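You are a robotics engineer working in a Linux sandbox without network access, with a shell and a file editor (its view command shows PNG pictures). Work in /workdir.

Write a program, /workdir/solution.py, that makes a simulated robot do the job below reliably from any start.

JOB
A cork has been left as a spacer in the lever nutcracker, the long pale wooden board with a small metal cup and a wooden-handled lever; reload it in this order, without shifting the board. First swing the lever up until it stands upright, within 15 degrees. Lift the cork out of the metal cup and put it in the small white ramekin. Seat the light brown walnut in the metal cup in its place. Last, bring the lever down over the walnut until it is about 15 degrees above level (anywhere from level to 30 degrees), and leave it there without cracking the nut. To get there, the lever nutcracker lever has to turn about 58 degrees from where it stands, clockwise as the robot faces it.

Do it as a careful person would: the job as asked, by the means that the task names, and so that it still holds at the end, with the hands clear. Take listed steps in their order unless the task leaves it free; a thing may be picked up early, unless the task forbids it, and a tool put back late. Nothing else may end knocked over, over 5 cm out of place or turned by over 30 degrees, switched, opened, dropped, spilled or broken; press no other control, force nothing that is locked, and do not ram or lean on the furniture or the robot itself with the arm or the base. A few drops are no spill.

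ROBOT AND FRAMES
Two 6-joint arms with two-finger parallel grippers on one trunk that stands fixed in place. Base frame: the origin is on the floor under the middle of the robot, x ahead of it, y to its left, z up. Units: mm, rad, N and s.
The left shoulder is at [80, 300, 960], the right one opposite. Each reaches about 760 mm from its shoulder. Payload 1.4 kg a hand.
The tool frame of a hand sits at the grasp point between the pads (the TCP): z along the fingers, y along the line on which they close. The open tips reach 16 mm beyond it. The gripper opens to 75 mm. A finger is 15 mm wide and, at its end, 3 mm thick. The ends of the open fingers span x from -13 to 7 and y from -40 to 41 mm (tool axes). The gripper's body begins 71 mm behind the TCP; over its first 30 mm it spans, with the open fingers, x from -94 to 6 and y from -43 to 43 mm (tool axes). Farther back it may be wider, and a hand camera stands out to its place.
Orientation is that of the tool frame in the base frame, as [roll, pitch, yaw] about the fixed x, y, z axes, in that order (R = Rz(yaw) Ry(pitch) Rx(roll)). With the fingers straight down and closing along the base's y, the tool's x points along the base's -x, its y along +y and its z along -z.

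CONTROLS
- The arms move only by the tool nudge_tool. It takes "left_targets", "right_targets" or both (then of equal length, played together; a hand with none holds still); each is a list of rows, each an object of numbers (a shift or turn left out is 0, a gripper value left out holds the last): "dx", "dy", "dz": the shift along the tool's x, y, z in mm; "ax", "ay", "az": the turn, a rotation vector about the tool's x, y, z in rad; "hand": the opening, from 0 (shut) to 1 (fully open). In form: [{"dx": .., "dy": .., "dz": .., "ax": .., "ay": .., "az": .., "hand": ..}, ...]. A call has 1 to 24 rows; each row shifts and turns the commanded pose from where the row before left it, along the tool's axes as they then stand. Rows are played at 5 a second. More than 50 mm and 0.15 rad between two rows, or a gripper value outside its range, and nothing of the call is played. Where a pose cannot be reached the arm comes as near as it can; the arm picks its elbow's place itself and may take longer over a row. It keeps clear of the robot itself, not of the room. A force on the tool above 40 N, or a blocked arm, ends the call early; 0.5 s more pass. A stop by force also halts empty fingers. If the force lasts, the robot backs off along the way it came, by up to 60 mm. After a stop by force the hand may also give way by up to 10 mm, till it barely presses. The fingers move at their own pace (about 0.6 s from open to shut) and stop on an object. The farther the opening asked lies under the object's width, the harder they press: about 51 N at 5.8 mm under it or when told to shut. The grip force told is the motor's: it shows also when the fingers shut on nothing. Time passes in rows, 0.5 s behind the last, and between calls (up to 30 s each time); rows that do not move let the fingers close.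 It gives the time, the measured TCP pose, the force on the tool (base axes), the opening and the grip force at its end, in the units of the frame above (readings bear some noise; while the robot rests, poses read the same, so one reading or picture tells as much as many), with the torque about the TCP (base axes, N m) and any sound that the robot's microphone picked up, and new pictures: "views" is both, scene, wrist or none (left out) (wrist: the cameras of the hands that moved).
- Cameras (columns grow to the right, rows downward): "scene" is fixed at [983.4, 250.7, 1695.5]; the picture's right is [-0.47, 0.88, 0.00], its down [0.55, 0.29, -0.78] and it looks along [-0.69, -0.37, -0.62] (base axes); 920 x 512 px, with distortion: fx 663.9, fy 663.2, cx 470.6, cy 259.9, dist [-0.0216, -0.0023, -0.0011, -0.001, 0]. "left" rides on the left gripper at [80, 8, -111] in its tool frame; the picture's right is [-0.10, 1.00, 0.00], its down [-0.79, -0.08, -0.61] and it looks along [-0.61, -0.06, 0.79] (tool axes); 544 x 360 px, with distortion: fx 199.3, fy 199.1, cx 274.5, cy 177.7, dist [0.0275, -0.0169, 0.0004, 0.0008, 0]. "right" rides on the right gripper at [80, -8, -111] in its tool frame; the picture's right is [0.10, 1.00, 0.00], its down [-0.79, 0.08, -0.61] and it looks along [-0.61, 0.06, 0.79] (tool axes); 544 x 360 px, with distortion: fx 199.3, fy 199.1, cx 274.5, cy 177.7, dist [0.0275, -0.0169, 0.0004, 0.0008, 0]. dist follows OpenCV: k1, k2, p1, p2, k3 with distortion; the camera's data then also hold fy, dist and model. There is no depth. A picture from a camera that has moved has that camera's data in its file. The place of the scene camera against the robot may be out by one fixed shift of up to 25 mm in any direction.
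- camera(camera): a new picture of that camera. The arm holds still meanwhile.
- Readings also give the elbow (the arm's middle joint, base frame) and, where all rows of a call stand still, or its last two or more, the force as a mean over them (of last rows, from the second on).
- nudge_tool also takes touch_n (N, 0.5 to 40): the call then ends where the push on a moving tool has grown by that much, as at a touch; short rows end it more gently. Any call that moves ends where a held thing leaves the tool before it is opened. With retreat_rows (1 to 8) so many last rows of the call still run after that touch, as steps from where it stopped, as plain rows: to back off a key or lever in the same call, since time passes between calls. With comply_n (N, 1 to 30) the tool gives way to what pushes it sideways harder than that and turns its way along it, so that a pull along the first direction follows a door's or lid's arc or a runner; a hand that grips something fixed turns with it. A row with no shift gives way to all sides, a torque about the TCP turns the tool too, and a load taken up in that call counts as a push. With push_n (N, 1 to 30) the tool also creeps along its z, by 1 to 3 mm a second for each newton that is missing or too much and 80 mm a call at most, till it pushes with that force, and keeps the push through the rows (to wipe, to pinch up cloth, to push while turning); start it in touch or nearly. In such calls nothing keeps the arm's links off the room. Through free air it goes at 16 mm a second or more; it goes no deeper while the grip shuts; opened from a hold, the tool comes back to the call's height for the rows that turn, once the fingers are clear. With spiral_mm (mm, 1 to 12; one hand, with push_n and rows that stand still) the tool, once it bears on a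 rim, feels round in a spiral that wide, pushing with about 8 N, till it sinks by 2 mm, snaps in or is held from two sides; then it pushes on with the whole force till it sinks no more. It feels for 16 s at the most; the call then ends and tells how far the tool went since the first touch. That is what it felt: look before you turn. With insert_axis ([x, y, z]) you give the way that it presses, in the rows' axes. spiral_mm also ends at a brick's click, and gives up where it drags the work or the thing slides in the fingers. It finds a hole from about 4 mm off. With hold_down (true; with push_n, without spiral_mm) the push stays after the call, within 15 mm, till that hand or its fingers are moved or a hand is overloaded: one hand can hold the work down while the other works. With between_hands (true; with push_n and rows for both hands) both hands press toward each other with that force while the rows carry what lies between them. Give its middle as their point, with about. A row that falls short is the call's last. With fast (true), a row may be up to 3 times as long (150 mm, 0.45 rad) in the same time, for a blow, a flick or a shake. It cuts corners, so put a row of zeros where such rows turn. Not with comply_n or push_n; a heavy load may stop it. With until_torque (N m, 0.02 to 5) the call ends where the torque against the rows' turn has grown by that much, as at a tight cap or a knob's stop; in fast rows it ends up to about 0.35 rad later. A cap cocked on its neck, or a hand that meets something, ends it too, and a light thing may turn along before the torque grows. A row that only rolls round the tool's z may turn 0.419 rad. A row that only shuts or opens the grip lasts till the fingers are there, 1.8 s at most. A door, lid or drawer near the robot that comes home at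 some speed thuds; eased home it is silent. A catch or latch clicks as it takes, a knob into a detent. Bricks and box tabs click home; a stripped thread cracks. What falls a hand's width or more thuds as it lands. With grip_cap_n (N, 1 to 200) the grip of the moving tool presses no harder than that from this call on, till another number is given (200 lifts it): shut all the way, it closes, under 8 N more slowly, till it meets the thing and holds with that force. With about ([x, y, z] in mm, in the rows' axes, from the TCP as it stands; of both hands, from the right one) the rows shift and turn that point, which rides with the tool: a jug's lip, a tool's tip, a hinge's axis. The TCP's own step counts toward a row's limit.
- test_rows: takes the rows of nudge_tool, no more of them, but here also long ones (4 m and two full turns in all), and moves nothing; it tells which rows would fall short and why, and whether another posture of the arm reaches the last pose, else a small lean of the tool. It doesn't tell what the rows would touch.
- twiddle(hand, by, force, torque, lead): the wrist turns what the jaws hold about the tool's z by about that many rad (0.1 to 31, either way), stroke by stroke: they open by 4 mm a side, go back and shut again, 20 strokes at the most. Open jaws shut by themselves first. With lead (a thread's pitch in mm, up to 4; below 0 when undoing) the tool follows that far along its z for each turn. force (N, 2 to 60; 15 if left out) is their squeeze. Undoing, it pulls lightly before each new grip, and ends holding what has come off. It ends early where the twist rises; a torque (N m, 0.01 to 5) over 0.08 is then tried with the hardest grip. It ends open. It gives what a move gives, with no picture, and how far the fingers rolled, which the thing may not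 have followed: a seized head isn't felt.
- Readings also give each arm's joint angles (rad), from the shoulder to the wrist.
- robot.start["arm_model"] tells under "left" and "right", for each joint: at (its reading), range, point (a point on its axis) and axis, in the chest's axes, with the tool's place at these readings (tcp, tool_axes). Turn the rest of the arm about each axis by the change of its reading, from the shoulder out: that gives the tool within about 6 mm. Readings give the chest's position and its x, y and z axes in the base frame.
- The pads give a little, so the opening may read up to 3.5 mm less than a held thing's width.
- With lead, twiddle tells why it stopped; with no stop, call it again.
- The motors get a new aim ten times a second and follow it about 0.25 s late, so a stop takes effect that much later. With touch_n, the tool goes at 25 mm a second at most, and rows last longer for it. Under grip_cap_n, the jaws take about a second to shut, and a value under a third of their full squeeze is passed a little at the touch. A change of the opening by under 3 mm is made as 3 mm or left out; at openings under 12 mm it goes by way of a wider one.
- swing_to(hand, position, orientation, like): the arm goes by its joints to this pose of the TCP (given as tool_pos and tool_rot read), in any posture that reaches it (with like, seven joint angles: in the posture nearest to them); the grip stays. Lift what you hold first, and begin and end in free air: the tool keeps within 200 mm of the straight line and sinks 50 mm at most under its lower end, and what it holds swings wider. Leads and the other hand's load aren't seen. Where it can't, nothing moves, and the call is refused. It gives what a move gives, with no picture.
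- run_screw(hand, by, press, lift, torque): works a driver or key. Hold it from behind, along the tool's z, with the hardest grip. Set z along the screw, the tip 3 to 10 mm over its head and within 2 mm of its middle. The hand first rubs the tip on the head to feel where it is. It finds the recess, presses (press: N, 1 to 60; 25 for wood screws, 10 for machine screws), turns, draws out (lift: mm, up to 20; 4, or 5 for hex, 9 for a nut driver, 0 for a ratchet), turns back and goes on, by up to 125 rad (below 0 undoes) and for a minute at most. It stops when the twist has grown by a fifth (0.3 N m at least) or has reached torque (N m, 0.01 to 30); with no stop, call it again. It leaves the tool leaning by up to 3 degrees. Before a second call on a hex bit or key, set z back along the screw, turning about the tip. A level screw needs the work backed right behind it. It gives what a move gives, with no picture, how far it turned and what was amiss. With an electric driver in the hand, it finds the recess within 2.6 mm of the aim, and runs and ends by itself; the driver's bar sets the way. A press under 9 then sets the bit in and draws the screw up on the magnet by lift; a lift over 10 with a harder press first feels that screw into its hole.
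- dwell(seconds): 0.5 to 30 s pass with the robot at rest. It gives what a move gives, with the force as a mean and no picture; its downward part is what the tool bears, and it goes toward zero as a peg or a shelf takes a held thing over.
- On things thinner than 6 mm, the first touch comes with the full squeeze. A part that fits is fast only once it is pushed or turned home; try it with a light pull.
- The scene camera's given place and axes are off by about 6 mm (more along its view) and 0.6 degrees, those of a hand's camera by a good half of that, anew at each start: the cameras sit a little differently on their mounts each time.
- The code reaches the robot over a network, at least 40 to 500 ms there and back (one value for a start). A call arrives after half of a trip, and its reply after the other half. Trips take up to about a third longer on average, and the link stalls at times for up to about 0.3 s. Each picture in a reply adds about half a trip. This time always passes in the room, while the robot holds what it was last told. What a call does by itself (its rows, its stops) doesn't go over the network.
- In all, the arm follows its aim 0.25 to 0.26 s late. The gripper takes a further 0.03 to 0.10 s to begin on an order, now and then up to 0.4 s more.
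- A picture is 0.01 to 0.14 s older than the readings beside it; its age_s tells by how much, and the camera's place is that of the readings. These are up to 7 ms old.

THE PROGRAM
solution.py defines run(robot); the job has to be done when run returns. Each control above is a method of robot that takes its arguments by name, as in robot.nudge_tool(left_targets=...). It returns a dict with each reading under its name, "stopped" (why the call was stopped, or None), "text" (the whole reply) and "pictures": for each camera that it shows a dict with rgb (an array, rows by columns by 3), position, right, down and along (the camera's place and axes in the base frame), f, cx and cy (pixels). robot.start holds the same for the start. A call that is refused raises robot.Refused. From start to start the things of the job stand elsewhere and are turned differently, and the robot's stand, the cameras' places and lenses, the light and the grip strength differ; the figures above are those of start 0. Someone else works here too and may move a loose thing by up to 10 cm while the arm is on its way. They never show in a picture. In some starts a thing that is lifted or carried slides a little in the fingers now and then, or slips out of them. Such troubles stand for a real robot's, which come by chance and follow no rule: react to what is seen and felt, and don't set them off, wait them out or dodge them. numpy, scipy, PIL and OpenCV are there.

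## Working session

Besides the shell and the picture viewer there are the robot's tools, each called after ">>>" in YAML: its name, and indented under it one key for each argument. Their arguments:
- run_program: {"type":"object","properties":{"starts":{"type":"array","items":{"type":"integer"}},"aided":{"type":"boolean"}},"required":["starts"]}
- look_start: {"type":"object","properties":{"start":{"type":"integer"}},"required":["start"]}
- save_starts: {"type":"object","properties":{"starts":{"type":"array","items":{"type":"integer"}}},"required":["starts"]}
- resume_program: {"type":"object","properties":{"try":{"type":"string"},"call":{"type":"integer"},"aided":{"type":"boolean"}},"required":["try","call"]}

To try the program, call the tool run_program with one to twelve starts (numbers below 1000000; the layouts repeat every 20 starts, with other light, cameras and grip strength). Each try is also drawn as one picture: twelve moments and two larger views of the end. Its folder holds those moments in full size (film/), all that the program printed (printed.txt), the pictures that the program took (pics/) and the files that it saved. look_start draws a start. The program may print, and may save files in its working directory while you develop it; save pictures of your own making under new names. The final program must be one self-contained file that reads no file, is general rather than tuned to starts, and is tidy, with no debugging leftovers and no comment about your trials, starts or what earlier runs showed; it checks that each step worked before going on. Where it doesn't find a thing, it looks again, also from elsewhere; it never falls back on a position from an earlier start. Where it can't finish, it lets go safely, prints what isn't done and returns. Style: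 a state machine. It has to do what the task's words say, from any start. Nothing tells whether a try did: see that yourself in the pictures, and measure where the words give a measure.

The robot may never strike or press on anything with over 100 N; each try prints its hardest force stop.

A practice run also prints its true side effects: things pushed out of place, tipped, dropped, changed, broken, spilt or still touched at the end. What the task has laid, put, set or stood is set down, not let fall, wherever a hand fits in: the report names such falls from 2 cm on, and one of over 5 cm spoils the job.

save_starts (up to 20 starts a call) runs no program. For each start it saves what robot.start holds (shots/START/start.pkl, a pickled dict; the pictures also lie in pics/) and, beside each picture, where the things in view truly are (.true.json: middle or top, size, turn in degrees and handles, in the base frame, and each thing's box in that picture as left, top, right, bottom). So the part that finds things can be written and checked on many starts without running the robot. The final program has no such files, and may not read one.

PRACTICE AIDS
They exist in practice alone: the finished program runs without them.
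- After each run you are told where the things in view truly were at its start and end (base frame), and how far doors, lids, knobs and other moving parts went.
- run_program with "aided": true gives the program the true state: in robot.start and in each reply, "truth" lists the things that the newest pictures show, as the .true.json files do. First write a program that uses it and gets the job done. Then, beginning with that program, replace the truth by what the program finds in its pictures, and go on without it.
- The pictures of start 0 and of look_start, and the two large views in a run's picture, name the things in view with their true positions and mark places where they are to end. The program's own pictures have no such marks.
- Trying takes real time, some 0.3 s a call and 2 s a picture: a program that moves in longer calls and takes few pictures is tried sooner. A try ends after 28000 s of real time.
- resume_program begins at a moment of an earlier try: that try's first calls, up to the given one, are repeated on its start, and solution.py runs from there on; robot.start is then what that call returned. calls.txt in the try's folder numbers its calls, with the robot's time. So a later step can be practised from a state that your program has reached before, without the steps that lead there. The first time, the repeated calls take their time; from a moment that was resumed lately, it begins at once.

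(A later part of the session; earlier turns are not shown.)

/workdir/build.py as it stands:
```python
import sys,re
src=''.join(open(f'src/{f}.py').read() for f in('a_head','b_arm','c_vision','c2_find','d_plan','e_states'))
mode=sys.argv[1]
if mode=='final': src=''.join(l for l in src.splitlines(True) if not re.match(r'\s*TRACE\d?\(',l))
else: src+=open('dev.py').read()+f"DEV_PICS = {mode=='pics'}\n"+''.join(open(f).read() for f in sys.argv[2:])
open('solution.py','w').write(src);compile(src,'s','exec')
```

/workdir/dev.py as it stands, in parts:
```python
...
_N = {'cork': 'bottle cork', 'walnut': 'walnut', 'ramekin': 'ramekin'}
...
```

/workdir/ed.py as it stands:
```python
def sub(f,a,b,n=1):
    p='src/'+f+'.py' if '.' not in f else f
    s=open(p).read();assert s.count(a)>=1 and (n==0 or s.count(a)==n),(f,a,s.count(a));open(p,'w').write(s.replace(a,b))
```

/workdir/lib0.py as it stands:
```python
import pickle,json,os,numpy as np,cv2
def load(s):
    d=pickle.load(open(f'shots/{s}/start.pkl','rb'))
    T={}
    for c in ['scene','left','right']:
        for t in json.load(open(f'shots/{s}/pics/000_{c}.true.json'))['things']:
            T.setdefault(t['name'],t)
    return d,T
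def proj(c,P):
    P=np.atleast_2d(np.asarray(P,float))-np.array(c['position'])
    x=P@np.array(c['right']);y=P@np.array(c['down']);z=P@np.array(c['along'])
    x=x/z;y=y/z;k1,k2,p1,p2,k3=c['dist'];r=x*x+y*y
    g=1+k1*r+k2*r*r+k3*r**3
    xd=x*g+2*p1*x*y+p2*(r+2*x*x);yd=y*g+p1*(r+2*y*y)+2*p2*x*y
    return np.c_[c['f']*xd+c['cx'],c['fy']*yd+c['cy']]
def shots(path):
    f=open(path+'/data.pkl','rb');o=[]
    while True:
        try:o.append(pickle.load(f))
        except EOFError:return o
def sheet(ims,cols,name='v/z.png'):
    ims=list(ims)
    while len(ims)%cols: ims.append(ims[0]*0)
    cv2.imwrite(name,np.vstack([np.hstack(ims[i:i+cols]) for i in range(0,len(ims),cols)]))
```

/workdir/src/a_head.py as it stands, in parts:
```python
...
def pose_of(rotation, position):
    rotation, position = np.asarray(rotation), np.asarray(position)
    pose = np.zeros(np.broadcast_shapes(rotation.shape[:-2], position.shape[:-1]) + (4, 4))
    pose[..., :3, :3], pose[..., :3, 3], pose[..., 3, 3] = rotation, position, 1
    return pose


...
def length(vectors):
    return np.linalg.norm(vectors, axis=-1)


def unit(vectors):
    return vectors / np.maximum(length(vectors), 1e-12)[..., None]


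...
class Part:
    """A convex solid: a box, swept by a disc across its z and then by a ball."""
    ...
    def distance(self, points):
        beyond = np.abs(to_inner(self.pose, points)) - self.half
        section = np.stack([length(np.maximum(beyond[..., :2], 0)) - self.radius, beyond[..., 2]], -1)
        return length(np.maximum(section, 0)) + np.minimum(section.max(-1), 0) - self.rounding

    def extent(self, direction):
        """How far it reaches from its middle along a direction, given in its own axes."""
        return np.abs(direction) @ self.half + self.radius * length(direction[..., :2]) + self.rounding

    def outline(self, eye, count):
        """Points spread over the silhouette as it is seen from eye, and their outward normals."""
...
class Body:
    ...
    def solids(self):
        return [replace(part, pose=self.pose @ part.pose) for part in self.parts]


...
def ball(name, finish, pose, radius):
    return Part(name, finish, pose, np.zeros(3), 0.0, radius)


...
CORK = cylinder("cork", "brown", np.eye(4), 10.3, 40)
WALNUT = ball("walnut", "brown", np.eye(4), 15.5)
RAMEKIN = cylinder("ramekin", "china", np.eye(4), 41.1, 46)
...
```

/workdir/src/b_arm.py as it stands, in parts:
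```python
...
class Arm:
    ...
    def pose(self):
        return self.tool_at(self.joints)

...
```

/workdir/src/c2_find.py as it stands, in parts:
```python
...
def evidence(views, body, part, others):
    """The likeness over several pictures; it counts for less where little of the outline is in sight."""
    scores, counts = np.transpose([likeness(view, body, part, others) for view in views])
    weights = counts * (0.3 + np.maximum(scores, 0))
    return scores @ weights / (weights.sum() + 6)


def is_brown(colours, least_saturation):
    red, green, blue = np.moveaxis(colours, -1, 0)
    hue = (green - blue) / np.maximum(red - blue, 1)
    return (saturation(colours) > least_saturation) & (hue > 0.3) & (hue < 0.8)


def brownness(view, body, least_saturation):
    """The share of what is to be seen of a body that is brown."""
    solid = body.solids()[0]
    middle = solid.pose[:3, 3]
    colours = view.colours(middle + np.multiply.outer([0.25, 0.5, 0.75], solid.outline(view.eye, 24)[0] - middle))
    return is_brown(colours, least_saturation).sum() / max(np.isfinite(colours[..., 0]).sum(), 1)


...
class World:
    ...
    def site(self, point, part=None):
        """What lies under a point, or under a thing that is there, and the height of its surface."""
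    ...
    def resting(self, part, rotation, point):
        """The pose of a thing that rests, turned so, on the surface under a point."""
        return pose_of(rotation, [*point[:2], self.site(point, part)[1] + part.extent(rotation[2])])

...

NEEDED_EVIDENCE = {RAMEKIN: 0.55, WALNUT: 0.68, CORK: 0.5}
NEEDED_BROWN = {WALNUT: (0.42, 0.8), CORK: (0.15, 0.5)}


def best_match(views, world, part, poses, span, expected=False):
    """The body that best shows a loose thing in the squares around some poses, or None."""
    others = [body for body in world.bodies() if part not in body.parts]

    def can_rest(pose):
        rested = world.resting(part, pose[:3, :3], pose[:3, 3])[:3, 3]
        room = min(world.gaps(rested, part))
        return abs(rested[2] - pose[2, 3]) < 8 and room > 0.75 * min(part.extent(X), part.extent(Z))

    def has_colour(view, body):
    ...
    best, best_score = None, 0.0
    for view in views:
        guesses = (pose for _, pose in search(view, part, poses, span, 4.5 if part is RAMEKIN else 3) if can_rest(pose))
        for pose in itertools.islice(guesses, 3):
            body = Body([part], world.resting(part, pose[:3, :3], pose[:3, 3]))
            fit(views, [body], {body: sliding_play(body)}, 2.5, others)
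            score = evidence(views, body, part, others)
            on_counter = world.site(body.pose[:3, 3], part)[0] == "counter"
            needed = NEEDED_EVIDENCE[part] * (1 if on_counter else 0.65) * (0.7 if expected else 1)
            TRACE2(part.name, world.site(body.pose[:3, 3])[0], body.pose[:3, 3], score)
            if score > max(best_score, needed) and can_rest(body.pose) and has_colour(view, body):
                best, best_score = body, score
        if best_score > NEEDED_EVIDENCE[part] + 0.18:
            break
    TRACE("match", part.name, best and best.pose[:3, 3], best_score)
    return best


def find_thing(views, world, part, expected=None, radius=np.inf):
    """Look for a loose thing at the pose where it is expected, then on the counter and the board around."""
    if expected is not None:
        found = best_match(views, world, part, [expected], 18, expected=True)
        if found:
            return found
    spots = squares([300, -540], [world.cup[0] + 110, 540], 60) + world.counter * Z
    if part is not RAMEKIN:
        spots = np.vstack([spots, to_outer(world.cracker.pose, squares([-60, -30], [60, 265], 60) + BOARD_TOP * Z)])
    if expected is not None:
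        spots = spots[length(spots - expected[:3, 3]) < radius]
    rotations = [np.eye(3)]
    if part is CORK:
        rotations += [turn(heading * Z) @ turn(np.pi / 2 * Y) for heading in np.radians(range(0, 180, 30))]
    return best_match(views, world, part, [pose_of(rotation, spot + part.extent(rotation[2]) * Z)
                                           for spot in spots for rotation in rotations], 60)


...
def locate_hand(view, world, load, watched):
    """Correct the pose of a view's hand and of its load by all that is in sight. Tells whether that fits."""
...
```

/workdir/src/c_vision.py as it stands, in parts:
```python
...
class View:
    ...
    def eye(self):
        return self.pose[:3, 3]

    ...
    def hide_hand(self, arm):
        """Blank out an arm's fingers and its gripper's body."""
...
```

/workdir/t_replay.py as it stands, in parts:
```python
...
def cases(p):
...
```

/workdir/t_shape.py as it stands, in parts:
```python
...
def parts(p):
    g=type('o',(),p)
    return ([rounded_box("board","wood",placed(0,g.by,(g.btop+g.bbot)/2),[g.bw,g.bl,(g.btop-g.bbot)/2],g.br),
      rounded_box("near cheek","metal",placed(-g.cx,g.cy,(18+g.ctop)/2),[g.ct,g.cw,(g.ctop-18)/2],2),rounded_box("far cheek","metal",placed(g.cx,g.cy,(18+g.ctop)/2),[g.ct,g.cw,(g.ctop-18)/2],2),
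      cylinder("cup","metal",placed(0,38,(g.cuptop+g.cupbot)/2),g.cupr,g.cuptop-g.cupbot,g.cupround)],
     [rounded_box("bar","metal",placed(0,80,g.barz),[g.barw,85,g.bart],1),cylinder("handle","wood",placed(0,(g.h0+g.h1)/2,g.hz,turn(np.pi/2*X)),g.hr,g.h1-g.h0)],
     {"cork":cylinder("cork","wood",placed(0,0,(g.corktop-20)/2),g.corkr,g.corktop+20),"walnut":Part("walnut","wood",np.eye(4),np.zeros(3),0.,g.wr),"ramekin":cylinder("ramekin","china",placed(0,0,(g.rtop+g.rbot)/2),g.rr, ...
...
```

```bash
cd /workdir && export OMP_NUM_THREADS=1 OPENBLAS_NUM_THREADS=1 && rm -rf src_v3 && cp -r src src_v3 && python - <<'E'
from ed import sub
sub('a_head','np.eye(4), 15.5)','np.eye(4), 14.4)')
sub('c_vision','''        return (np.abs(warmth) + 0.4 * light) * (inside[..., 0] > np.maximum(inside[..., 1], 1.15 * inside[..., 2]))
''','''        brownish = inside[..., 0] > np.maximum(inside[..., 1], 1.15 * inside[..., 2])
        return (np.abs(warmth) + 0.4 * light) * (brownish | is_dark(inside))
''')
sub('c_vision','''def edge_strength(''','''def is_dark(colours):
    """Whether there is too little light to tell the colour."""
    return colours.max(-1) < 35


def edge_strength(''')
sub('c2_find','''def brownness(view, body, least_saturation):
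    """The share of what is to be seen of a body that is brown."""
    solid = body.solids()[0]
    middle = solid.pose[:3, 3]
    colours = view.colours(middle + np.multiply.outer([0.25, 0.5, 0.75], solid.outline(view.eye, 24)[0] - middle))
    return is_brown(colours, least_saturation).sum() / max(np.isfinite(colours[..., 0]).sum(), 1)
''','''def brownness(view, body, least_saturation, others):
    """The share of what is to be seen of a body that is brown; what lies in deep shade counts for little."""
    solid = body.solids()[0]
    middle = solid.pose[:3, 3]
    points = middle + np.multiply.outer([0.25, 0.5, 0.75], solid.outline(view.eye, 24)[0] - middle)
    rays = points + np.arange(6, 120, 3)[:, None, None, None] * unit(view.eye - points)
    colours = view.colours(points)
    seen = np.isfinite(colours[..., 0])
    for cover in (part for other in others for part in other.solids()):
        seen &= cover.distance(rays).min(0) > 1
    weights = seen * np.where(is_dark(colours), 0.2, 1)
    return (weights * is_brown(colours, least_saturation)).sum() / max(weights.sum(), 12)
''')
sub('c2_find','brownness(view, body, least_saturation))','brownness(view, body, least_saturation, others))')
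sub('c2_find','brownness(view, body, least_saturation) > share','brownness(view, body, least_saturation, others) > share * (0.7 if expected else 1)')
E
python build.py pics; (python t_thing.py walnut runs/01[0-3]_* > v/w1.txt &  python t_thing.py cork runs/01[0-3]_* > v/c1.txt; wait); cat v/w1.txt; cat v/c1.txt
```

```text
010_start2 t228 r PICK0          counter True ev 0.89 brown 1.00 [-2.5 -1.1  0.5]
010_start2 t235 r PICK1          counter True ev 0.88 brown 1.00 [-3.8 -3.0  0.7]
010_start2 t296 r PUT2           cup True ev 0.61 brown 1.00 [ 0.4  0.5  0.6]
011_start0 t222 r PICK0          counter True ev 0.85 brown 1.00 [ 1.7  0.0  0.9]
011_start0 t225 r PICK1          counter True ev 0.86 brown 1.00 [ 1.2  0.2  1.0]
011_start0 t277 r PUT2           cup True ev 0.51 brown 1.00 [ 0.1  2.9 -0.3]
011_start13 t235 r PICK0         counter True ev 0.84 brown 1.00 [-0.4 -1.7  0.9]
011_start13 t244 r PICK1         counter True ev 0.84 brown 1.00 [ 1.1 -0.7  1.0]
011_start13 t312 r PUT2          cup True ev 0.63 brown 1.00 [-0.5  0.8  0.3]
011_start17 t454 r PICK0         counter True ev 0.88 brown 0.96 [-0.7  2.1  0.8]
011_start17 t463 r PICK1         counter True ev 0.86 brown 1.00 [ 0.2  1.3  0.9]
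011_start17 t547 r PUT2          cup True ev 0.51 brown 0.98 [-3.1  0.3  0.5]
011_start7 t232 r PICK0          counter True ev 0.89 brown 1.00 [-2.6 -2.9  0.8]
011_start7 t240 r PICK1          counter True ev 0.89 brown 1.00 [-3.8 -8.2  1.0]
011_start7 t295 r PUT2           cup True ev 0.80 brown 1.00 [-0.1 -0.6  0.8]
012_start1 t196 l PICK0          counter True ev 0.84 brown 1.00 [-4.1  1.9  1.1]
012_start1 t204 l PICK1          counter True ev 0.83 brown 1.00 [-4.4  1.8  1.2]
012_start1 t271 l PUT2           cup True ev 0.78 brown 1.00 [-3.5 -2.2 -0.3]
012_start11 t226 r PICK0         counter True ev 0.82 brown 1.00 [ 1.7 -1.5  1.0]
012_start11 t236 r PICK1         counter True ev 0.78 brown 1.00 [ 1.9 -2.6  1.1]
012_start11 t297 r PUT2          cup True ev 0.67 brown 1.00 [-0.4 -1.5  0.6]
012_start17 t338 r PICK0         counter True ev 0.88 brown 1.00 [ 0.6  1.7  0.8]
012_start17 t348 r PICK1         counter True ev 0.85 brown 1.00 [ 0.3  1.8  1.0]
012_start17 t424 r PUT2          cup True ev 0.62 brown 1.00 [-1.2  1.9 -0.4]
012_start3 t182 r PICK0          counter True ev 0.81 brown 1.00 [ 0.3 -1.3  0.9]
012_start3 t188 r PICK1          counter True ev 0.87 brown 1.00 [-1.6  0.2  1.0]
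012_start3 t242 r PUT2           cup True ev 0.61 brown 1.00 [-0.6  0.1  0.7]
012_start6 t249 r PICK0          counter True ev 0.84 brown 1.00 [-0.9  5.9  0.8]
012_start6 t252 r PICK1          counter True ev 0.83 brown 1.00 [-2.6  5.3  0.9]
012_start6 t255 r PICK0          counter True ev 0.85 brown 1.00 [-0.6  5.3  0.8]
012_start6 t261 r PICK1          counter True ev 0.84 brown 1.00 [-2.7  4.1  0.9]
012_start6 t316 r PUT2           cup True ev 0.46 brown 1.00 [-2.1 -2.1 -0.4]
012_start8 t329 r PICK0          counter True ev 0.70 brown 0.97 [-4.2 -5.5 -0.2]
013_start10 t196 r PICK0         counter True ev 0.84 brown 1.00 [ 1.5  1.1  0.8]
013_start10 t200 r PICK1         counter True ev 0.82 brown 1.00 [ 0.7  0.2  0.8]
013_start10 t262 r PUT2          cup True ev 0.47 brown 1.00 [-5.7 -0.1  0.3]
013_start12 t193 r PICK0         counter True ev 0.85 brown 1.00 [-3.3  1.7  0.6]
013_start12 t199 r PICK1         counter True ev 0.82 brown 1.00 [-3.3  1.3  0.7]
013_start12 t245 r PUT2          cup True ev 0.65 brown 0.98 [-2.4 -1.3 -0.4]
013_start4 t224 r PICK0          counter True ev 0.83 brown 1.00 [-0.3 -0.8  0.8]
013_start4 t232 r PICK1          counter True ev 0.84 brown 1.00 [-1.6 -1.2  0.9]
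013_start4 t286 r PUT2           cup True ev 0.63 brown 1.00 [-4.7 -2.6  0.6]
013_start6 t214 r PICK0          counter True ev 0.82 brown 1.00 [-2.3  6.2  0.9]
013_start6 t220 r PICK1          counter True ev 0.80 brown 1.00 [-3.2  3.9  1.1]
013_start6 t278 r PUT2           cup True ev 0.49 brown 1.00 [-2.9 -2.1 -0.3]
013_start8 t285 r PICK0          counter True ev 0.69 brown 0.98 [-5.5 -6.8 -0.3]
013_start8 t293 r PICK1          counter True ev 0.63 brown 0.95 [-5.6 -5.7 -1.3]
013_start8 t324 r PICK0          counter True ev 0.67 brown 0.97 [-4.8 -7.0 -0.1]
013_start8 t328 r PICK1          counter True ev 0.57 brown 0.97 [-5.8 -5.7 -1.0]
013_start8 t358 r PICK0          counter True ev 0.69 brown 0.98 [-4.5 -7.0 -0.2]
013_start8 t362 r PICK1          counter True ev 0.57 brown 0.97 [-6.4 -6.9 -1.0]
013_start8 t394 r PICK0          counter True ev 0.77 brown 1.00 [-2.5 -2.2  0.9]
013_start8 t403 r PICK1          counter True ev 0.80 brown 0.99 [-7.0 -3.9  1.3]
013_start8 t474 r PUT2           cup True ev 0.66 brown 1.00 [ 0.9  2.4 -0.5]
013_start9 t190 l PICK0          counter True ev 0.90 brown 1.00 [-3.0  1.9  0.8]
013_start9 t198 l PICK1          counter True ev 0.89 brown 1.00 [-4.3  0.6  1.0]
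013_start9 t259 l PUT2           cup True ev 0.77 brown 1.00 [-2.9 -0.8  1.8]
n 57 ok 57.0 ev min/med 0.4582167097092022 0.8175455947123105 rms [ 3.1  3.4  0.8]
010_start2 t115 l PICK0          cup True ev 0.59 brown 0.98 [ 3.5 -6.0  0.0]
010_start2 t120 l PICK1          board True ev 0.61 brown 0.99 [  7.9 -18.0  -0.0]
010_start2 t124 l PICK0          cup True ev 0.77 brown 0.98 [ 7.2 -7.5  0.0]
010_start2 t132 l PICK1          board True ev 0.53 brown 0.99 [  9.2 -11.8  -2.4]
011_start0 t120 r PICK0          cup True ev 0.73 brown 0.99 [-0.5  0.3  0.2]
011_start0 t128 r PICK1          cup True ev 0.63 brown 0.99 [-0.6  0.9  0.1]
011_start13 t135 l PICK0         cup True ev 0.57 brown 0.99 [-2.4  2.0 -0.4]
011_start13 t141 l PICK1         cup True ev 0.71 brown 0.98 [-2.0  3.3 -0.5]
011_start17 t161 r PICK0         cup True ev 0.63 brown 0.97 [-1.1  1.3  0.2]
011_start17 t176 r PICK1         cup True ev 0.63 brown 1.00 [-2.4  3.3 -0.4]
011_start17 t256 r PUT2          counter True ev 0.66 brown 1.00 [-0.4  1.4 -0.3]
011_start17 t261 r PICK0         counter True ev 0.88 brown 1.00 [-0.2  1.4  0.2]
011_start17 t268 r PICK1         counter True ev 0.85 brown 1.00 [-0.5  1.2  0.3]
011_start17 t338 r PUT2          counter True ev 0.87 brown 1.00 [-4.0 -0.5  0.1]
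011_start17 t349 l PICK0         counter True ev 0.68 brown 0.93 [-1.9  0.7  0.0]
011_start17 t360 l PICK1         counter True ev 0.74 brown 1.00 [-1.6  0.8  0.2]
011_start7 t126 l PICK0          cup True ev 0.55 brown 0.98 [ 0.2 -0.3 -0.0]
011_start7 t136 l PICK1          cup True ev 0.72 brown 0.99 [ 0.7  0.7  0.1]
012_start1 t119 l PICK0          cup True ev 0.57 brown 0.93 [ 0.9 -2.2  0.2]
012_start1 t127 l PICK1          cup True ev 0.59 brown 0.92 [ 0.2 -2.0  0.4]
012_start11 t128 r PICK0         cup True ev 0.74 brown 0.99 [-1.1  0.3 -0.1]
012_start11 t135 r PICK1         cup True ev 0.75 brown 0.99 [-1.1  0.1 -0.1]
012_start17 t144 r PICK0         cup True ev 0.64 brown 0.97 [-1.8  1.7  0.4]
012_start17 t149 r PICK1         cup True ev 0.72 brown 0.98 [-3.1  3.5 -0.4]
012_start17 t232 r PUT2          counter True ev 0.88 brown 0.99 [-2.1  1.3 -0.2]
012_start17 t243 l PICK0         counter True ev 0.76 brown 0.89 [-2.2  1.1  0.1]
012_start17 t253 l PICK1         counter True ev 0.82 brown 1.00 [-2.5  0.5  0.0]
012_start3 t109 l PICK0          cup True ev 0.63 brown 0.99 [ 0.8 -0.8  0.2]
012_start3 t117 l PICK1          cup True ev 0.38 brown 0.94 [ 0.9  0.5  0.7]
012_start6 t116 r PICK0          cup True ev 0.57 brown 0.96 [ 0.5  0.2  0.2]
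012_start6 t120 r PICK1          cup True ev 0.68 brown 0.99 [-0.1  2.0  0.3]
012_start6 t178 r PUT2           counter True ev 0.77 brown 1.00 [ 1.7  1.6 -0.4]
012_start6 t187 l PICK0          counter True ev 0.81 brown 0.90 [ 1.6  2.5  0.2]
012_start6 t190 l PICK1          counter True ev 0.84 brown 0.99 [ 0.7  2.3  0.2]
012_start8 t127 r PICK0          cup True ev 0.55 brown 0.99 [ 0.5 -0.4  0.3]
012_start8 t136 r PICK1          cup True ev 0.47 brown 1.00 [ 1.5  1.1  0.1]
012_start8 t204 r PUT2           counter True ev 0.70 brown 1.00 [-11.4 -14.9   0.5]
012_start8 t251 l PICK0          counter True ev 0.76 brown 0.97 [ 0.4 -0.7  0.6]
012_start8 t261 l PICK1          counter True ev 0.78 brown 0.98 [ 0.8  0.6  0.5]
013_start10 t125 r PICK0         cup True ev 0.60 brown 0.99 [-0.8  0.9  0.0]
013_start10 t129 r PICK1         cup True ev 0.54 brown 1.00 [-1.7  1.5 -0.5]
013_start12 t122 l PICK0         cup True ev 0.68 brown 0.99 [ 0.3 -0.8  0.0]
013_start12 t132 l PICK1         cup True ev 0.77 brown 1.00 [ 0.7 -0.4 -0.2]
013_start4 t135 l PICK0          cup True ev 0.62 brown 0.99 [-0.1  1.2  0.3]
013_start4 t143 l PICK1          cup True ev 0.60 brown 0.95 [-1.5  2.6 -0.5]
013_start6 t127 r PICK0          cup True ev 0.70 brown 0.96 [ 0.3  0.5  0.2]
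013_start6 t136 r PICK1          cup True ev 0.64 brown 1.00 [-0.7  2.1  0.3]
013_start8 t136 r PICK0          cup True ev 0.49 brown 0.99 [ 0.8  0.7  0.2]
013_start8 t141 r PICK1          cup True ev 0.67 brown 1.00 [-0.7  2.0 -0.8]
013_start8 t202 r PUT2           counter True ev 0.72 brown 0.98 [ 2.2  6.1  0.3]
013_start8 t212 l PICK0          counter True ev 0.78 brown 0.90 [-0.7  1.5  0.5]
013_start8 t220 l PICK1          counter True ev 0.84 brown 0.99 [-0.5  1.9  0.7]
013_start9 t124 l PICK0          cup True ev 0.56 brown 0.97 [ 1.4 -0.8  0.3]
013_start9 t133 l PICK1          cup True ev 0.60 brown 0.94 [ 0.7 -0.5  0.5]
n 54 ok 54.0 ev min/med 0.38034221225699905 0.678568572752893 rms [ 2.9  4.1  0.5]
```

```bash
cd /workdir && export OMP_NUM_THREADS=1 OPENBLAS_NUM_THREADS=1 && python - <<'E'
from ed import sub
sub('a_head','WALNUT = ball("walnut", "brown", np.eye(4), 14.4)','WALNUT = Part("walnut", "brown", np.eye(4), np.zeros(3), 1.2, 14.6)')
E
python build.py pics; python t_thing.py walnut runs/01[0-3]_* > v/w2.txt; paste <(cut -c1-32,46- v/w0.txt) <(cut -c46- v/w2.txt) | awk 'NR%2==0 || NR>44'; tail -1 v/w2.txt
```

```text
010_start2 t235 r PICK1          ev 0.89 brown 1.00 [-3.3 -2.9  1.1]	 ev 0.89 brown 1.00 [-2.4 -2.6  0.2]
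011_start0 t222 r PICK0          ev 0.90 brown 1.00 [ 0.4  0.1  1.5]	 ev 0.90 brown 1.00 [ 1.1  0.4  0.6]
011_start0 t277 r PUT2          0.59 brown 0.93 [ 0.2  2.0  0.5]	0.59 brown 1.00 [ 0.9  2.5 -0.4]
011_start13 t244 r PICK1         ev 0.90 brown 1.00 [ 1.5 -0.1  1.6]	 ev 0.90 brown 1.00 [ 2.3 -0.0  0.7]
011_start17 t454 r PICK0         ev 0.90 brown 0.97 [-1.5  1.6  1.4]	 ev 0.90 brown 0.97 [-0.8  1.6  0.5]
011_start17 t547 r PUT2         0.60 brown 0.83 [-3.0 -1.5  1.5]	0.60 brown 0.95 [-2.6 -1.1  0.6]
011_start7 t240 r PICK1          ev 0.90 brown 1.00 [-3.4 -7.5  1.3]	 ev 0.90 brown 1.00 [-2.5 -7.1  0.3]
012_start1 t196 l PICK0          ev 0.90 brown 1.00 [-4.1  2.4  1.7]	 ev 0.90 brown 1.00 [-3.2  1.8  0.9]
012_start1 t271 l PUT2          0.80 brown 0.90 [-3.5 -3.3  0.6]	0.80 brown 1.00 [-2.7 -3.0 -0.4]
012_start11 t236 r PICK1         ev 0.89 brown 1.00 [ 1.0 -1.8  1.8]	 ev 0.89 brown 1.00 [ 1.6 -1.5  0.8]
012_start17 t338 r PICK0         ev 0.90 brown 1.00 [-0.3  1.0  1.5]	 ev 0.90 brown 1.00 [ 0.1  1.4  0.5]
012_start17 t424 r PUT2         0.56 brown 0.94 [-1.5  1.0  0.2]	0.59 brown 0.99 [-1.1  1.6 -0.7]
012_start3 t188 r PICK1          ev 0.90 brown 1.00 [-2.2  0.7  1.6]	 ev 0.90 brown 1.00 [-1.5  1.0  0.6]
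012_start6 t249 r PICK0          ev 0.89 brown 1.00 [-1.3  4.7  1.6]	 ev 0.89 brown 1.00 [-0.6  4.6  0.7]
012_start6 t255 r PICK0          ev 0.89 brown 1.00 [-1.0  4.3  1.6]	 ev 0.89 brown 1.00 [-0.2  4.2  0.7]
012_start6 t316 r PUT2          0.59 brown 0.85 [-1.6 -3.5  0.6]	0.60 brown 1.00 [-1.0 -3.0 -0.3]
013_start10 t196 r PICK0         ev 0.89 brown 1.00 [ 0.6  0.4  1.4]	 ev 0.89 brown 1.00 [ 1.3  0.3  0.5]
013_start10 t262 r PUT2         0.50 brown 0.81 [-5.6 -2.8  1.5]	0.52 brown 0.97 [-5.3 -2.6  0.7]
013_start12 t199 r PICK1         ev 0.89 brown 1.00 [-3.7  0.2  1.3]	 ev 0.89 brown 1.00 [-2.9  0.2  0.4]
013_start4 t224 r PICK0          ev 0.90 brown 1.00 [-0.9 -2.0  1.5]	 ev 0.90 brown 1.00 [-0.1 -2.1  0.6]
013_start4 t286 r PUT2          0.74 brown 0.85 [-4.5 -3.5  1.4]	0.74 brown 1.00 [-3.9 -2.8  0.4]
013_start6 t220 r PICK1          ev 0.88 brown 1.00 [-3.6  2.6  1.9]	 ev 0.89 brown 1.00 [-2.8  2.5  1.0]
013_start6 t278 r PUT2           0.63 brown 0.76 [-0.6  3.6  0.5]	0.64 brown 1.00 [-1.9 -2.7 -0.3]
013_start8 t285 r PICK0          ev 0.61 brown 0.90 [-4.8 -4.3  0.3]	 ev 0.58 brown 0.97 [-3.8 -4.1 -0.6]
013_start8 t293 r PICK1         e ev 0.28 brown -1.00 [-4.9 -4.4  0.4]	e ev 0.42 brown -1.00 [-4.9 -4.4  0.4]
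013_start8 t324 r PICK0          ev 0.61 brown 0.93 [-4.9 -4.8  0.4]	 ev 0.58 brown 0.98 [-5.1 -4.9 -0.0]
013_start8 t328 r PICK1         e ev 0.39 brown -1.00 [-5.2 -5.3  0.5]	e ev 0.44 brown -1.00 [-5.2 -5.3  0.5]
013_start8 t358 r PICK0          ev 0.60 brown 0.94 [-4.7 -5.1  0.4]	 ev 0.58 brown 0.99 [-4.5 -4.7 -0.1]
013_start8 t362 r PICK1         e ev 0.35 brown -1.00 [-4.3 -4.8  0.5]	e ev 0.43 brown -1.00 [-4.3 -4.8  0.5]
013_start8 t394 r PICK0          ev 0.73 brown 1.00 [ 0.6 -1.7  0.7]	 ev 0.72 brown 1.00 [ 2.5 -1.1 -0.0]
013_start8 t403 r PICK1          ev 0.79 brown 0.97 [-0.5 -2.6  0.5]	 ev 0.80 brown 1.00 [ 1.3 -2.1 -0.0]
013_start8 t474 r PUT2           0.85 brown 0.76 [ 1.0  7.5  0.5]	0.85 brown 0.98 [ 1.9  1.0 -0.3]
013_start9 t190 l PICK0          ev 0.90 brown 1.00 [-2.9  1.9  1.3]	 ev 0.90 brown 1.00 [-2.0  1.9  0.4]
013_start9 t198 l PICK1          ev 0.90 brown 1.00 [-4.0  0.5  1.4]	 ev 0.90 brown 1.00 [-3.0  0.6  0.5]
013_start9 t259 l PUT2          0.76 brown 1.00 [-2.7 -0.2  2.5]	0.75 brown 1.00 [-1.9  0.2  1.6]
n 57 ok 51.0 ev min/med 0.2756278859466333877284 rms [ 2.7  3.0  1.3]	908818022418854 rms [ 2.4  2.7  0.6]
n 57 ok 54.0 ev min/med 0.421354843780079 0.8908818022418854 rms [ 2.4  2.7  0.6]
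```

```bash
cd /workdir && export OMP_NUM_THREADS=1 OPENBLAS_NUM_THREADS=1 && python - <<'E'
from ed import sub
sub('c2_find','''            reach = 1.8 * length(points - view.eye)[:, None] / view.focal[0] + 0.5
''','''            reach = 1.8 * length(points - view.eye)[:, None] / view.focal[0] + (1.6 if part is WALNUT else 0.5)
''')
E
cat > t_neg.py <<'E'
from t_replay import *
warnings.simplefilter('ignore')
# look for a thing where it is not: in the empty cup, and on bare counter / board
log=[]
S.TRACE2=lambda *a:log.append(a)
out=[]
rng=np.random.default_rng(0)
for p in sys.argv[1:]:
    D=shots(p)
    for name,make in cases(p):
        t=name.split()[1][1:]
        if not('PICK' in name or 'PUT' in name): continue
        g,arm,w,v=make()
        for a in g.arms: v.hide_hand(a)
        T=next(d[2] for d in D if f"{d[1]['t']:.0f}"==t)
        locate_hand(v,w,arm.load,None)
        true={q:np.array(T[S._N[q.name]]['centre']) for q in(CORK,WALNUT)}
        for part in(WALNUT,CORK):
            spots=[w.cup]+[true[part]+np.r_[unit(rng.normal(size=2))*rng.uniform(40,90),0] for _ in range(2)]
            for s in spots:
                pose=w.resting(part,np.eye(3),s)
                if length(pose[:3,3]-true[part])<38 or not np.isfinite(v.colours(pose[None,:3,3])).all(): continue
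                log.clear();b=best_match([v],w,part,[pose],18,True)
                if log: out.append((part.name,w.site(s)[0],log[0][3],b is not None))
                if b: print(name,part.name,w.site(s)[0],'load',arm.load and arm.load.parts[0].name,[round(float(l[-1]),2) for l in log],b.pose[:3,3]-true[CORK],b.pose[:3,3]-true[WALNUT])
for k in sorted({o[:2] for o in out}):
    e=np.array([o[2:] for o in out if o[:2]==k],float);print(k,len(e),np.round(np.percentile(e[:,0],[50,90,100])*100),'accepted',e[:,1].sum())
E
python build.py pics; (python t_thing.py walnut runs/01[0-3]_* > v/w2.txt & python t_neg.py runs/01[1-3]_*; wait); grep -E "start8|cup" v/w2.txt; tail -1 v/w2.txt
```

```text
011_start0 t128 r PICK1 cork counter load None [0.39, 1.0] [ 56.6 -27.1 -22.0] [177.6 -62.1   9.0]
011_start0 t256 r PUT1 cork cup load walnut [0.34, 0.82] [  91.7 -333.9   21.9] [  7.7   3.1 -27.1]
011_start13 t274 r PUT0 cork cup load walnut [0.31, 0.58] [  47.5 -351.4   19.8] [ 36.5   1.6 -49.2]
011_start13 t278 r PUT1 cork cup load walnut [0.65, 0.94] [  28.9 -349.5   19.8] [  2.9   1.5 -24.2]
011_start17 t349 l PICK0 walnut counter load None [0.89, 1.0] [   8.8 -299.6   -5.8] [-1.2 -9.6  0.2]
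011_start17 t360 l PICK1 walnut counter load None [0.89, 1.0] [   2.1 -283.2   -4.7] [-7.9  6.8  1.3]
011_start17 t388 l PUT0 cork cup load cork [0.33, 0.89] [ 123.5 -387.8  -53.8] [  84.5  126.2   31.2]
011_start17 t396 l PUT1 cork cup load cork [0.35, 0.89] [  93.4 -384.5  -36.9] [  87.4  126.5   31.1]
011_start17 t426 l PUT2 cork cup load None [0.39, 0.92] [  65.4 -382.0   21.3] [  84.4  125.0   31.3]
011_start17 t508 r PUT1 cork cup load walnut [0.47, 0.94] [  52.3 -364.2   20.8] [ -1.7   6.8 -30.2]
011_start7 t264 r PUT0 cork cup load walnut [0.24, 0.7] [   3.1 -289.0   20.2] [ 45.1  11.0 -43.8]
011_start7 t271 r PUT1 cork cup load walnut [0.53, 0.88] [  -8.1 -294.0   20.1] [  8.9   4.0 -25.9]
012_start1 t242 l PUT1 walnut cup load walnut [0.58, 1.0] [ -91.4 -272.1   13.3] [ 23.6  12.9 -32.7]
012_start1 t242 l PUT1 cork cup load walnut [0.41, 0.8] [-103.9 -285.6   18.7] [ 11.1  -0.6 -27.3]
012_start11 t267 r PUT1 cork cup load walnut [0.24, 0.92] [ -12.6 -314.9   20.5] [ 15.4   5.1 -23.5]
012_start17 t253 l PICK1 walnut counter load None [0.88, 1.0] [  19.6 -413.3   -4.0] [  5.6 -29.3   2.0]
012_start17 t327 l PUT2 cork cup load None [0.26, 0.97] [  72.6 -379.1   23.5] [  86.6  128.9   33.5]
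012_start17 t386 r PUT1 cork cup load walnut [0.34, 0.83] [  83.8 -358.7   23.4] [ 27.8  14.3 -24.6]
012_start3 t174 l PUT2 cork cup load None [0.26, 0.73] [  26.6 -360.7   19.2] [ 128.6   44.3   29.2]
012_start3 t210 r PUT0 walnut board load walnut [0.6, 1.0] [   6.6 -314.4   10.8] [ 31.6  31.6 -57.2]
012_start3 t216 r PUT1 cork cup load walnut [0.42, 0.77] [   8.3 -339.8   19.2] [  8.3   2.2 -25.8]
012_start6 t154 r PUT1 walnut cup load cork [0.36, 0.68] [ 168.2 -139.8  -11.3] [ 164.2   38.2   25.7]
012_start8 t127 r PICK0 cork board load None [0.37, 0.97] [ 26.2 -13.6  -5.6] [ 10.2  85.4  25.4]
012_start8 t136 r PICK1 cork board load None [0.63, 0.91] [-9.6  3.7 -5.1] [-25.6 102.7  25.9]
012_start8 t320 l PUT2 walnut counter load None [0.52, 0.86] [ 115.0 -402.2  -11.5] [99.0 22.8 -1.5]
013_start10 t188 l PUT2 cork cup load None [0.32, 0.89] [ 111.0 -245.0   23.7] [  98.0  197.0   33.7]
013_start10 t229 r PUT0 walnut board load walnut [0.58, 1.0] [ 107.0 -196.8   15.3] [ 33.0  37.2 -59.7]
013_start10 t229 r PUT0 walnut board load walnut [0.58, 1.0] [ 106.9 -196.2   15.3] [ 32.9  37.8 -59.7]
013_start10 t235 r PUT1 cork cup load walnut [0.34, 0.85] [ 105.8 -218.9   23.6] [ 11.8   7.1 -28.4]
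013_start12 t222 r PUT0 cork cup load walnut [0.26, 0.58] [  98.4 -330.4   23.1] [ 42.4  10.6 -47.9]
013_start12 t228 r PUT1 cork cup load walnut [0.32, 0.97] [  85.4 -322.9   23.2] [  8.4  11.1 -21.8]
013_start4 t135 l PICK0 walnut counter load None [0.86, 0.93] [-127.4 -241.1  -31.5] [  2.6 -17.1  -0.5]
013_start4 t143 l PICK1 walnut counter load None [0.62, 0.94] [-132.3 -255.8  -31.3] [ -2.3 -31.8  -0.3]
013_start4 t216 l PUT2 cork cup load None [0.26, 0.85] [ -17.0 -319.2   20.6] [ 136.0  214.8   30.6]
013_start8 t141 r PICK1 cork board load None [0.54, 0.91] [-8.0  6.1 -5.3] [-26.0 105.1  25.7]
013_start8 t202 r PUT2 cork counter load None [0.5, 0.92] [-15.9 -11.5  -2.8] [-137.9  238.5    3.2]
013_start8 t238 l PUT0 cork cup load cork [0.32, 0.92] [  25.3 -333.4  -55.1] [-37.7 102.6  27.9]
013_start8 t249 l PUT1 cork cup load cork [0.43, 0.89] [   7.1 -336.7  -41.9] [-32.9  95.3  28.1]
013_start8 t293 r PICK1 walnut counter load None [0.55, 0.94] [  12.8 -430.8  -12.7] [-5.2 -5.8 -2.7]
013_start8 t441 r PUT1 walnut cup load walnut [0.59, 1.0] [   2.0 -305.9   14.0] [ 23.0  20.1 -31.0]
013_start8 t441 r PUT1 cork cup load walnut [0.41, 0.81] [  -3.5 -319.3   19.4] [ 17.5   6.7 -25.6]
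013_start9 t133 l PICK1 walnut counter load None [0.83, 1.0] [-85.9 -67.3 -33.7] [-0.9 -6.3 -2.7]
013_start9 t158 l PUT1 walnut counter load cork [0.89, 0.93] [  60.9 -346.6  -70.2] [-4.1  4.4 -2.2]
013_start9 t184 l PUT2 cork cup load None [0.48, 0.67] [ 122.2 -303.7   18.0] [ 88.2  41.3  28.0]
('cork', 'board') 26 [  5.0  31.0  63.0] accepted 3.0
('cork', 'counter') 143 [  0.0  13.0  50.0] accepted 2.0
('cork', 'cup') 106 [ 15.0  39.0  65.0] accepted 24.0
('cork', 'ramekin') 2 [ 0.0  0.0  0.0] accepted 0.0
('walnut', 'board') 25 [ 17.0  54.0  60.0] accepted 3.0
('walnut', 'counter') 172 [  0.0  16.0  89.0] accepted 9.0
('walnut', 'cup') 100 [  6.0  30.0  59.0] accepted 3.0
010_start2 t296 r PUT2           cup True ev 0.65 brown 1.00 [ 0.8 -0.8  0.6]
011_start0 t277 r PUT2           cup True ev 0.58 brown 1.00 [ 0.9  2.5 -0.4]
011_start13 t312 r PUT2          cup True ev 0.56 brown 1.00 [ 1.1 -0.9  0.5]
011_start17 t547 r PUT2          cup True ev 0.42 brown 0.95 [-2.6 -1.1  0.6]
011_start7 t295 r PUT2           cup True ev 0.82 brown 1.00 [ 0.1 -0.9  0.5]
012_start1 t271 l PUT2           cup True ev 0.82 brown 1.00 [-2.7 -3.0 -0.4]
012_start11 t297 r PUT2          cup True ev 0.73 brown 1.00 [-1.8 -3.5  0.7]
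012_start17 t424 r PUT2          cup True ev 0.56 brown 0.99 [-1.1  1.6 -0.7]
012_start3 t242 r PUT2           cup True ev 0.63 brown 1.00 [-0.3 -0.6  0.6]
012_start6 t316 r PUT2           cup True ev 0.56 brown 1.00 [-1.0 -3.0 -0.3]
012_start8 t329 r PICK0          counter True ev 0.60 brown 0.98 [-4.1 -3.1 -0.2]
013_start10 t262 r PUT2          cup True ev 0.55 brown 0.97 [-5.3 -2.6  0.7]
013_start12 t245 r PUT2          cup True ev 0.76 brown 0.96 [-1.4 -2.9 -0.2]
013_start4 t286 r PUT2           cup True ev 0.71 brown 1.00 [-3.9 -2.8  0.4]
013_start6 t278 r PUT2           cup True ev 0.60 brown 1.00 [-1.9 -2.7 -0.3]
013_start8 t285 r PICK0          counter True ev 0.57 brown 0.97 [-3.8 -4.1 -0.6]
013_start8 t293 r PICK1          counter True ev 0.50 brown 0.89 [-7.5 -5.0 -0.8]
013_start8 t324 r PICK0          counter True ev 0.60 brown 0.98 [-5.1 -4.9 -0.0]
013_start8 t328 r PICK1          counter False ev 0.44 brown -1.00 [-5.2 -5.3  0.5]
013_start8 t358 r PICK0          counter True ev 0.62 brown 0.99 [-4.5 -4.7 -0.1]
013_start8 t362 r PICK1          counter False ev 0.42 brown -1.00 [-4.3 -4.8  0.5]
013_start8 t394 r PICK0          counter True ev 0.75 brown 1.00 [ 2.5 -1.1 -0.0]
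013_start8 t403 r PICK1          counter True ev 0.77 brown 1.00 [ 1.3 -2.1 -0.0]
013_start8 t474 r PUT2           cup True ev 0.83 brown 0.98 [ 1.9  1.0 -0.3]
013_start9 t259 l PUT2           cup True ev 0.69 brown 1.00 [-1.9  0.2  1.6]
n 57 ok 55.0 ev min/med 0.4199870817130007 0.8956391289683382 rms [ 2.6  2.7  0.6]
```

```bash
cd /workdir && export OMP_NUM_THREADS=1 OPENBLAS_NUM_THREADS=1 && python - <<'E'
from ed import sub
sub('c2_find','+ (1.6 if part is WALNUT else 0.5)','+ 0.5')
sub('c2_find','''NEEDED_EVIDENCE = {RAMEKIN: 0.55, WALNUT: 0.68, CORK: 0.5}
''','''NEEDED_EVIDENCE = {RAMEKIN: 0.55, WALNUT: 0.68, CORK: 0.5}
NEEDED_IF_EXPECTED = {RAMEKIN: 0.38, WALNUT: 0.32, CORK: 0.25}
''')
sub('c2_find','''    """The body that best shows a loose thing in the squares around some poses, or None."""''','''    """The body that best shows a loose thing in the squares around some poses (or None), and its evidence."""''')
sub('c2_find','''            needed = NEEDED_EVIDENCE[part] * (1 if on_counter else 0.65) * (0.7 if expected else 1)
''','''            needed = NEEDED_IF_EXPECTED[part] if expected else NEEDED_EVIDENCE[part] * (1 if on_counter else 0.65)
''')
sub('c2_find','''best and best.pose[:3, 3], best_score)
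    return best
''','''best and best.pose[:3, 3], best_score)
    return best, best_score
''')
sub('c2_find','''    if expected is not None:
        found = best_match(views, world, part, [expected], 18, expected=True)
        if found:
            return found
''','''    found, score = (None, 0.0) if expected is None else best_match(views, world, part, [expected], 18, expected=True)
    if score > NEEDED_EVIDENCE[part]:
        return found
''')
sub('c2_find','''    return best_match(views, world, part, [pose_of(rotation, spot + part.extent(rotation[2]) * Z)
                                           for spot in spots for rotation in rotations], 60)
''','''    poses = [pose_of(rotation, spot + part.extent(rotation[2]) * Z) for spot in spots for rotation in rotations]
    elsewhere, rival_score = best_match(views, world, part, poses, 60)
    return elsewhere if rival_score > score + 0.15 else found
''')
sub('t_neg.py','b=best_match([v],w,part,[pose],18,True)','b=best_match([v],w,part,[pose],18,True)[0]')
E
python build.py pics; (python t_thing.py walnut runs/01[0-3]_* > v/w2.txt & python t_thing.py cork runs/01[1-3]_* > v/c2.txt; wait); grep -E "start8" v/w2.txt; tail -1 v/w2.txt; tail -1 v/c2.txt
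```

```text
012_start8 t329 r PICK0          counter True ev 0.59 brown 0.98 [-4.1 -3.1 -0.2]
013_start8 t285 r PICK0          counter True ev 0.58 brown 0.97 [-3.8 -4.1 -0.6]
013_start8 t293 r PICK1          counter True ev 0.42 brown 0.89 [-7.5 -5.0 -0.8]
013_start8 t324 r PICK0          counter True ev 0.58 brown 0.98 [-5.1 -4.9 -0.0]
013_start8 t328 r PICK1          counter True ev 0.44 brown 0.93 [-7.2 -4.8 -0.8]
013_start8 t358 r PICK0          counter True ev 0.58 brown 0.99 [-4.5 -4.7 -0.1]
013_start8 t362 r PICK1          counter True ev 0.43 brown 0.93 [-8.8 -6.8 -0.5]
013_start8 t394 r PICK0          counter True ev 0.72 brown 1.00 [ 2.5 -1.1 -0.0]
013_start8 t403 r PICK1          counter True ev 0.80 brown 1.00 [ 1.3 -2.1 -0.0]
013_start8 t474 r PUT2           cup True ev 0.85 brown 0.98 [ 1.9  1.0 -0.3]
n 57 ok 57.0 ev min/med 0.421354843780079 0.8908818022418854 rms [ 2.8  2.8  0.6]
n 50 ok 50.0 ev min/med 0.38705373569435236 0.6799265883109957 rms [ 17.8  11.3   5.0]
```

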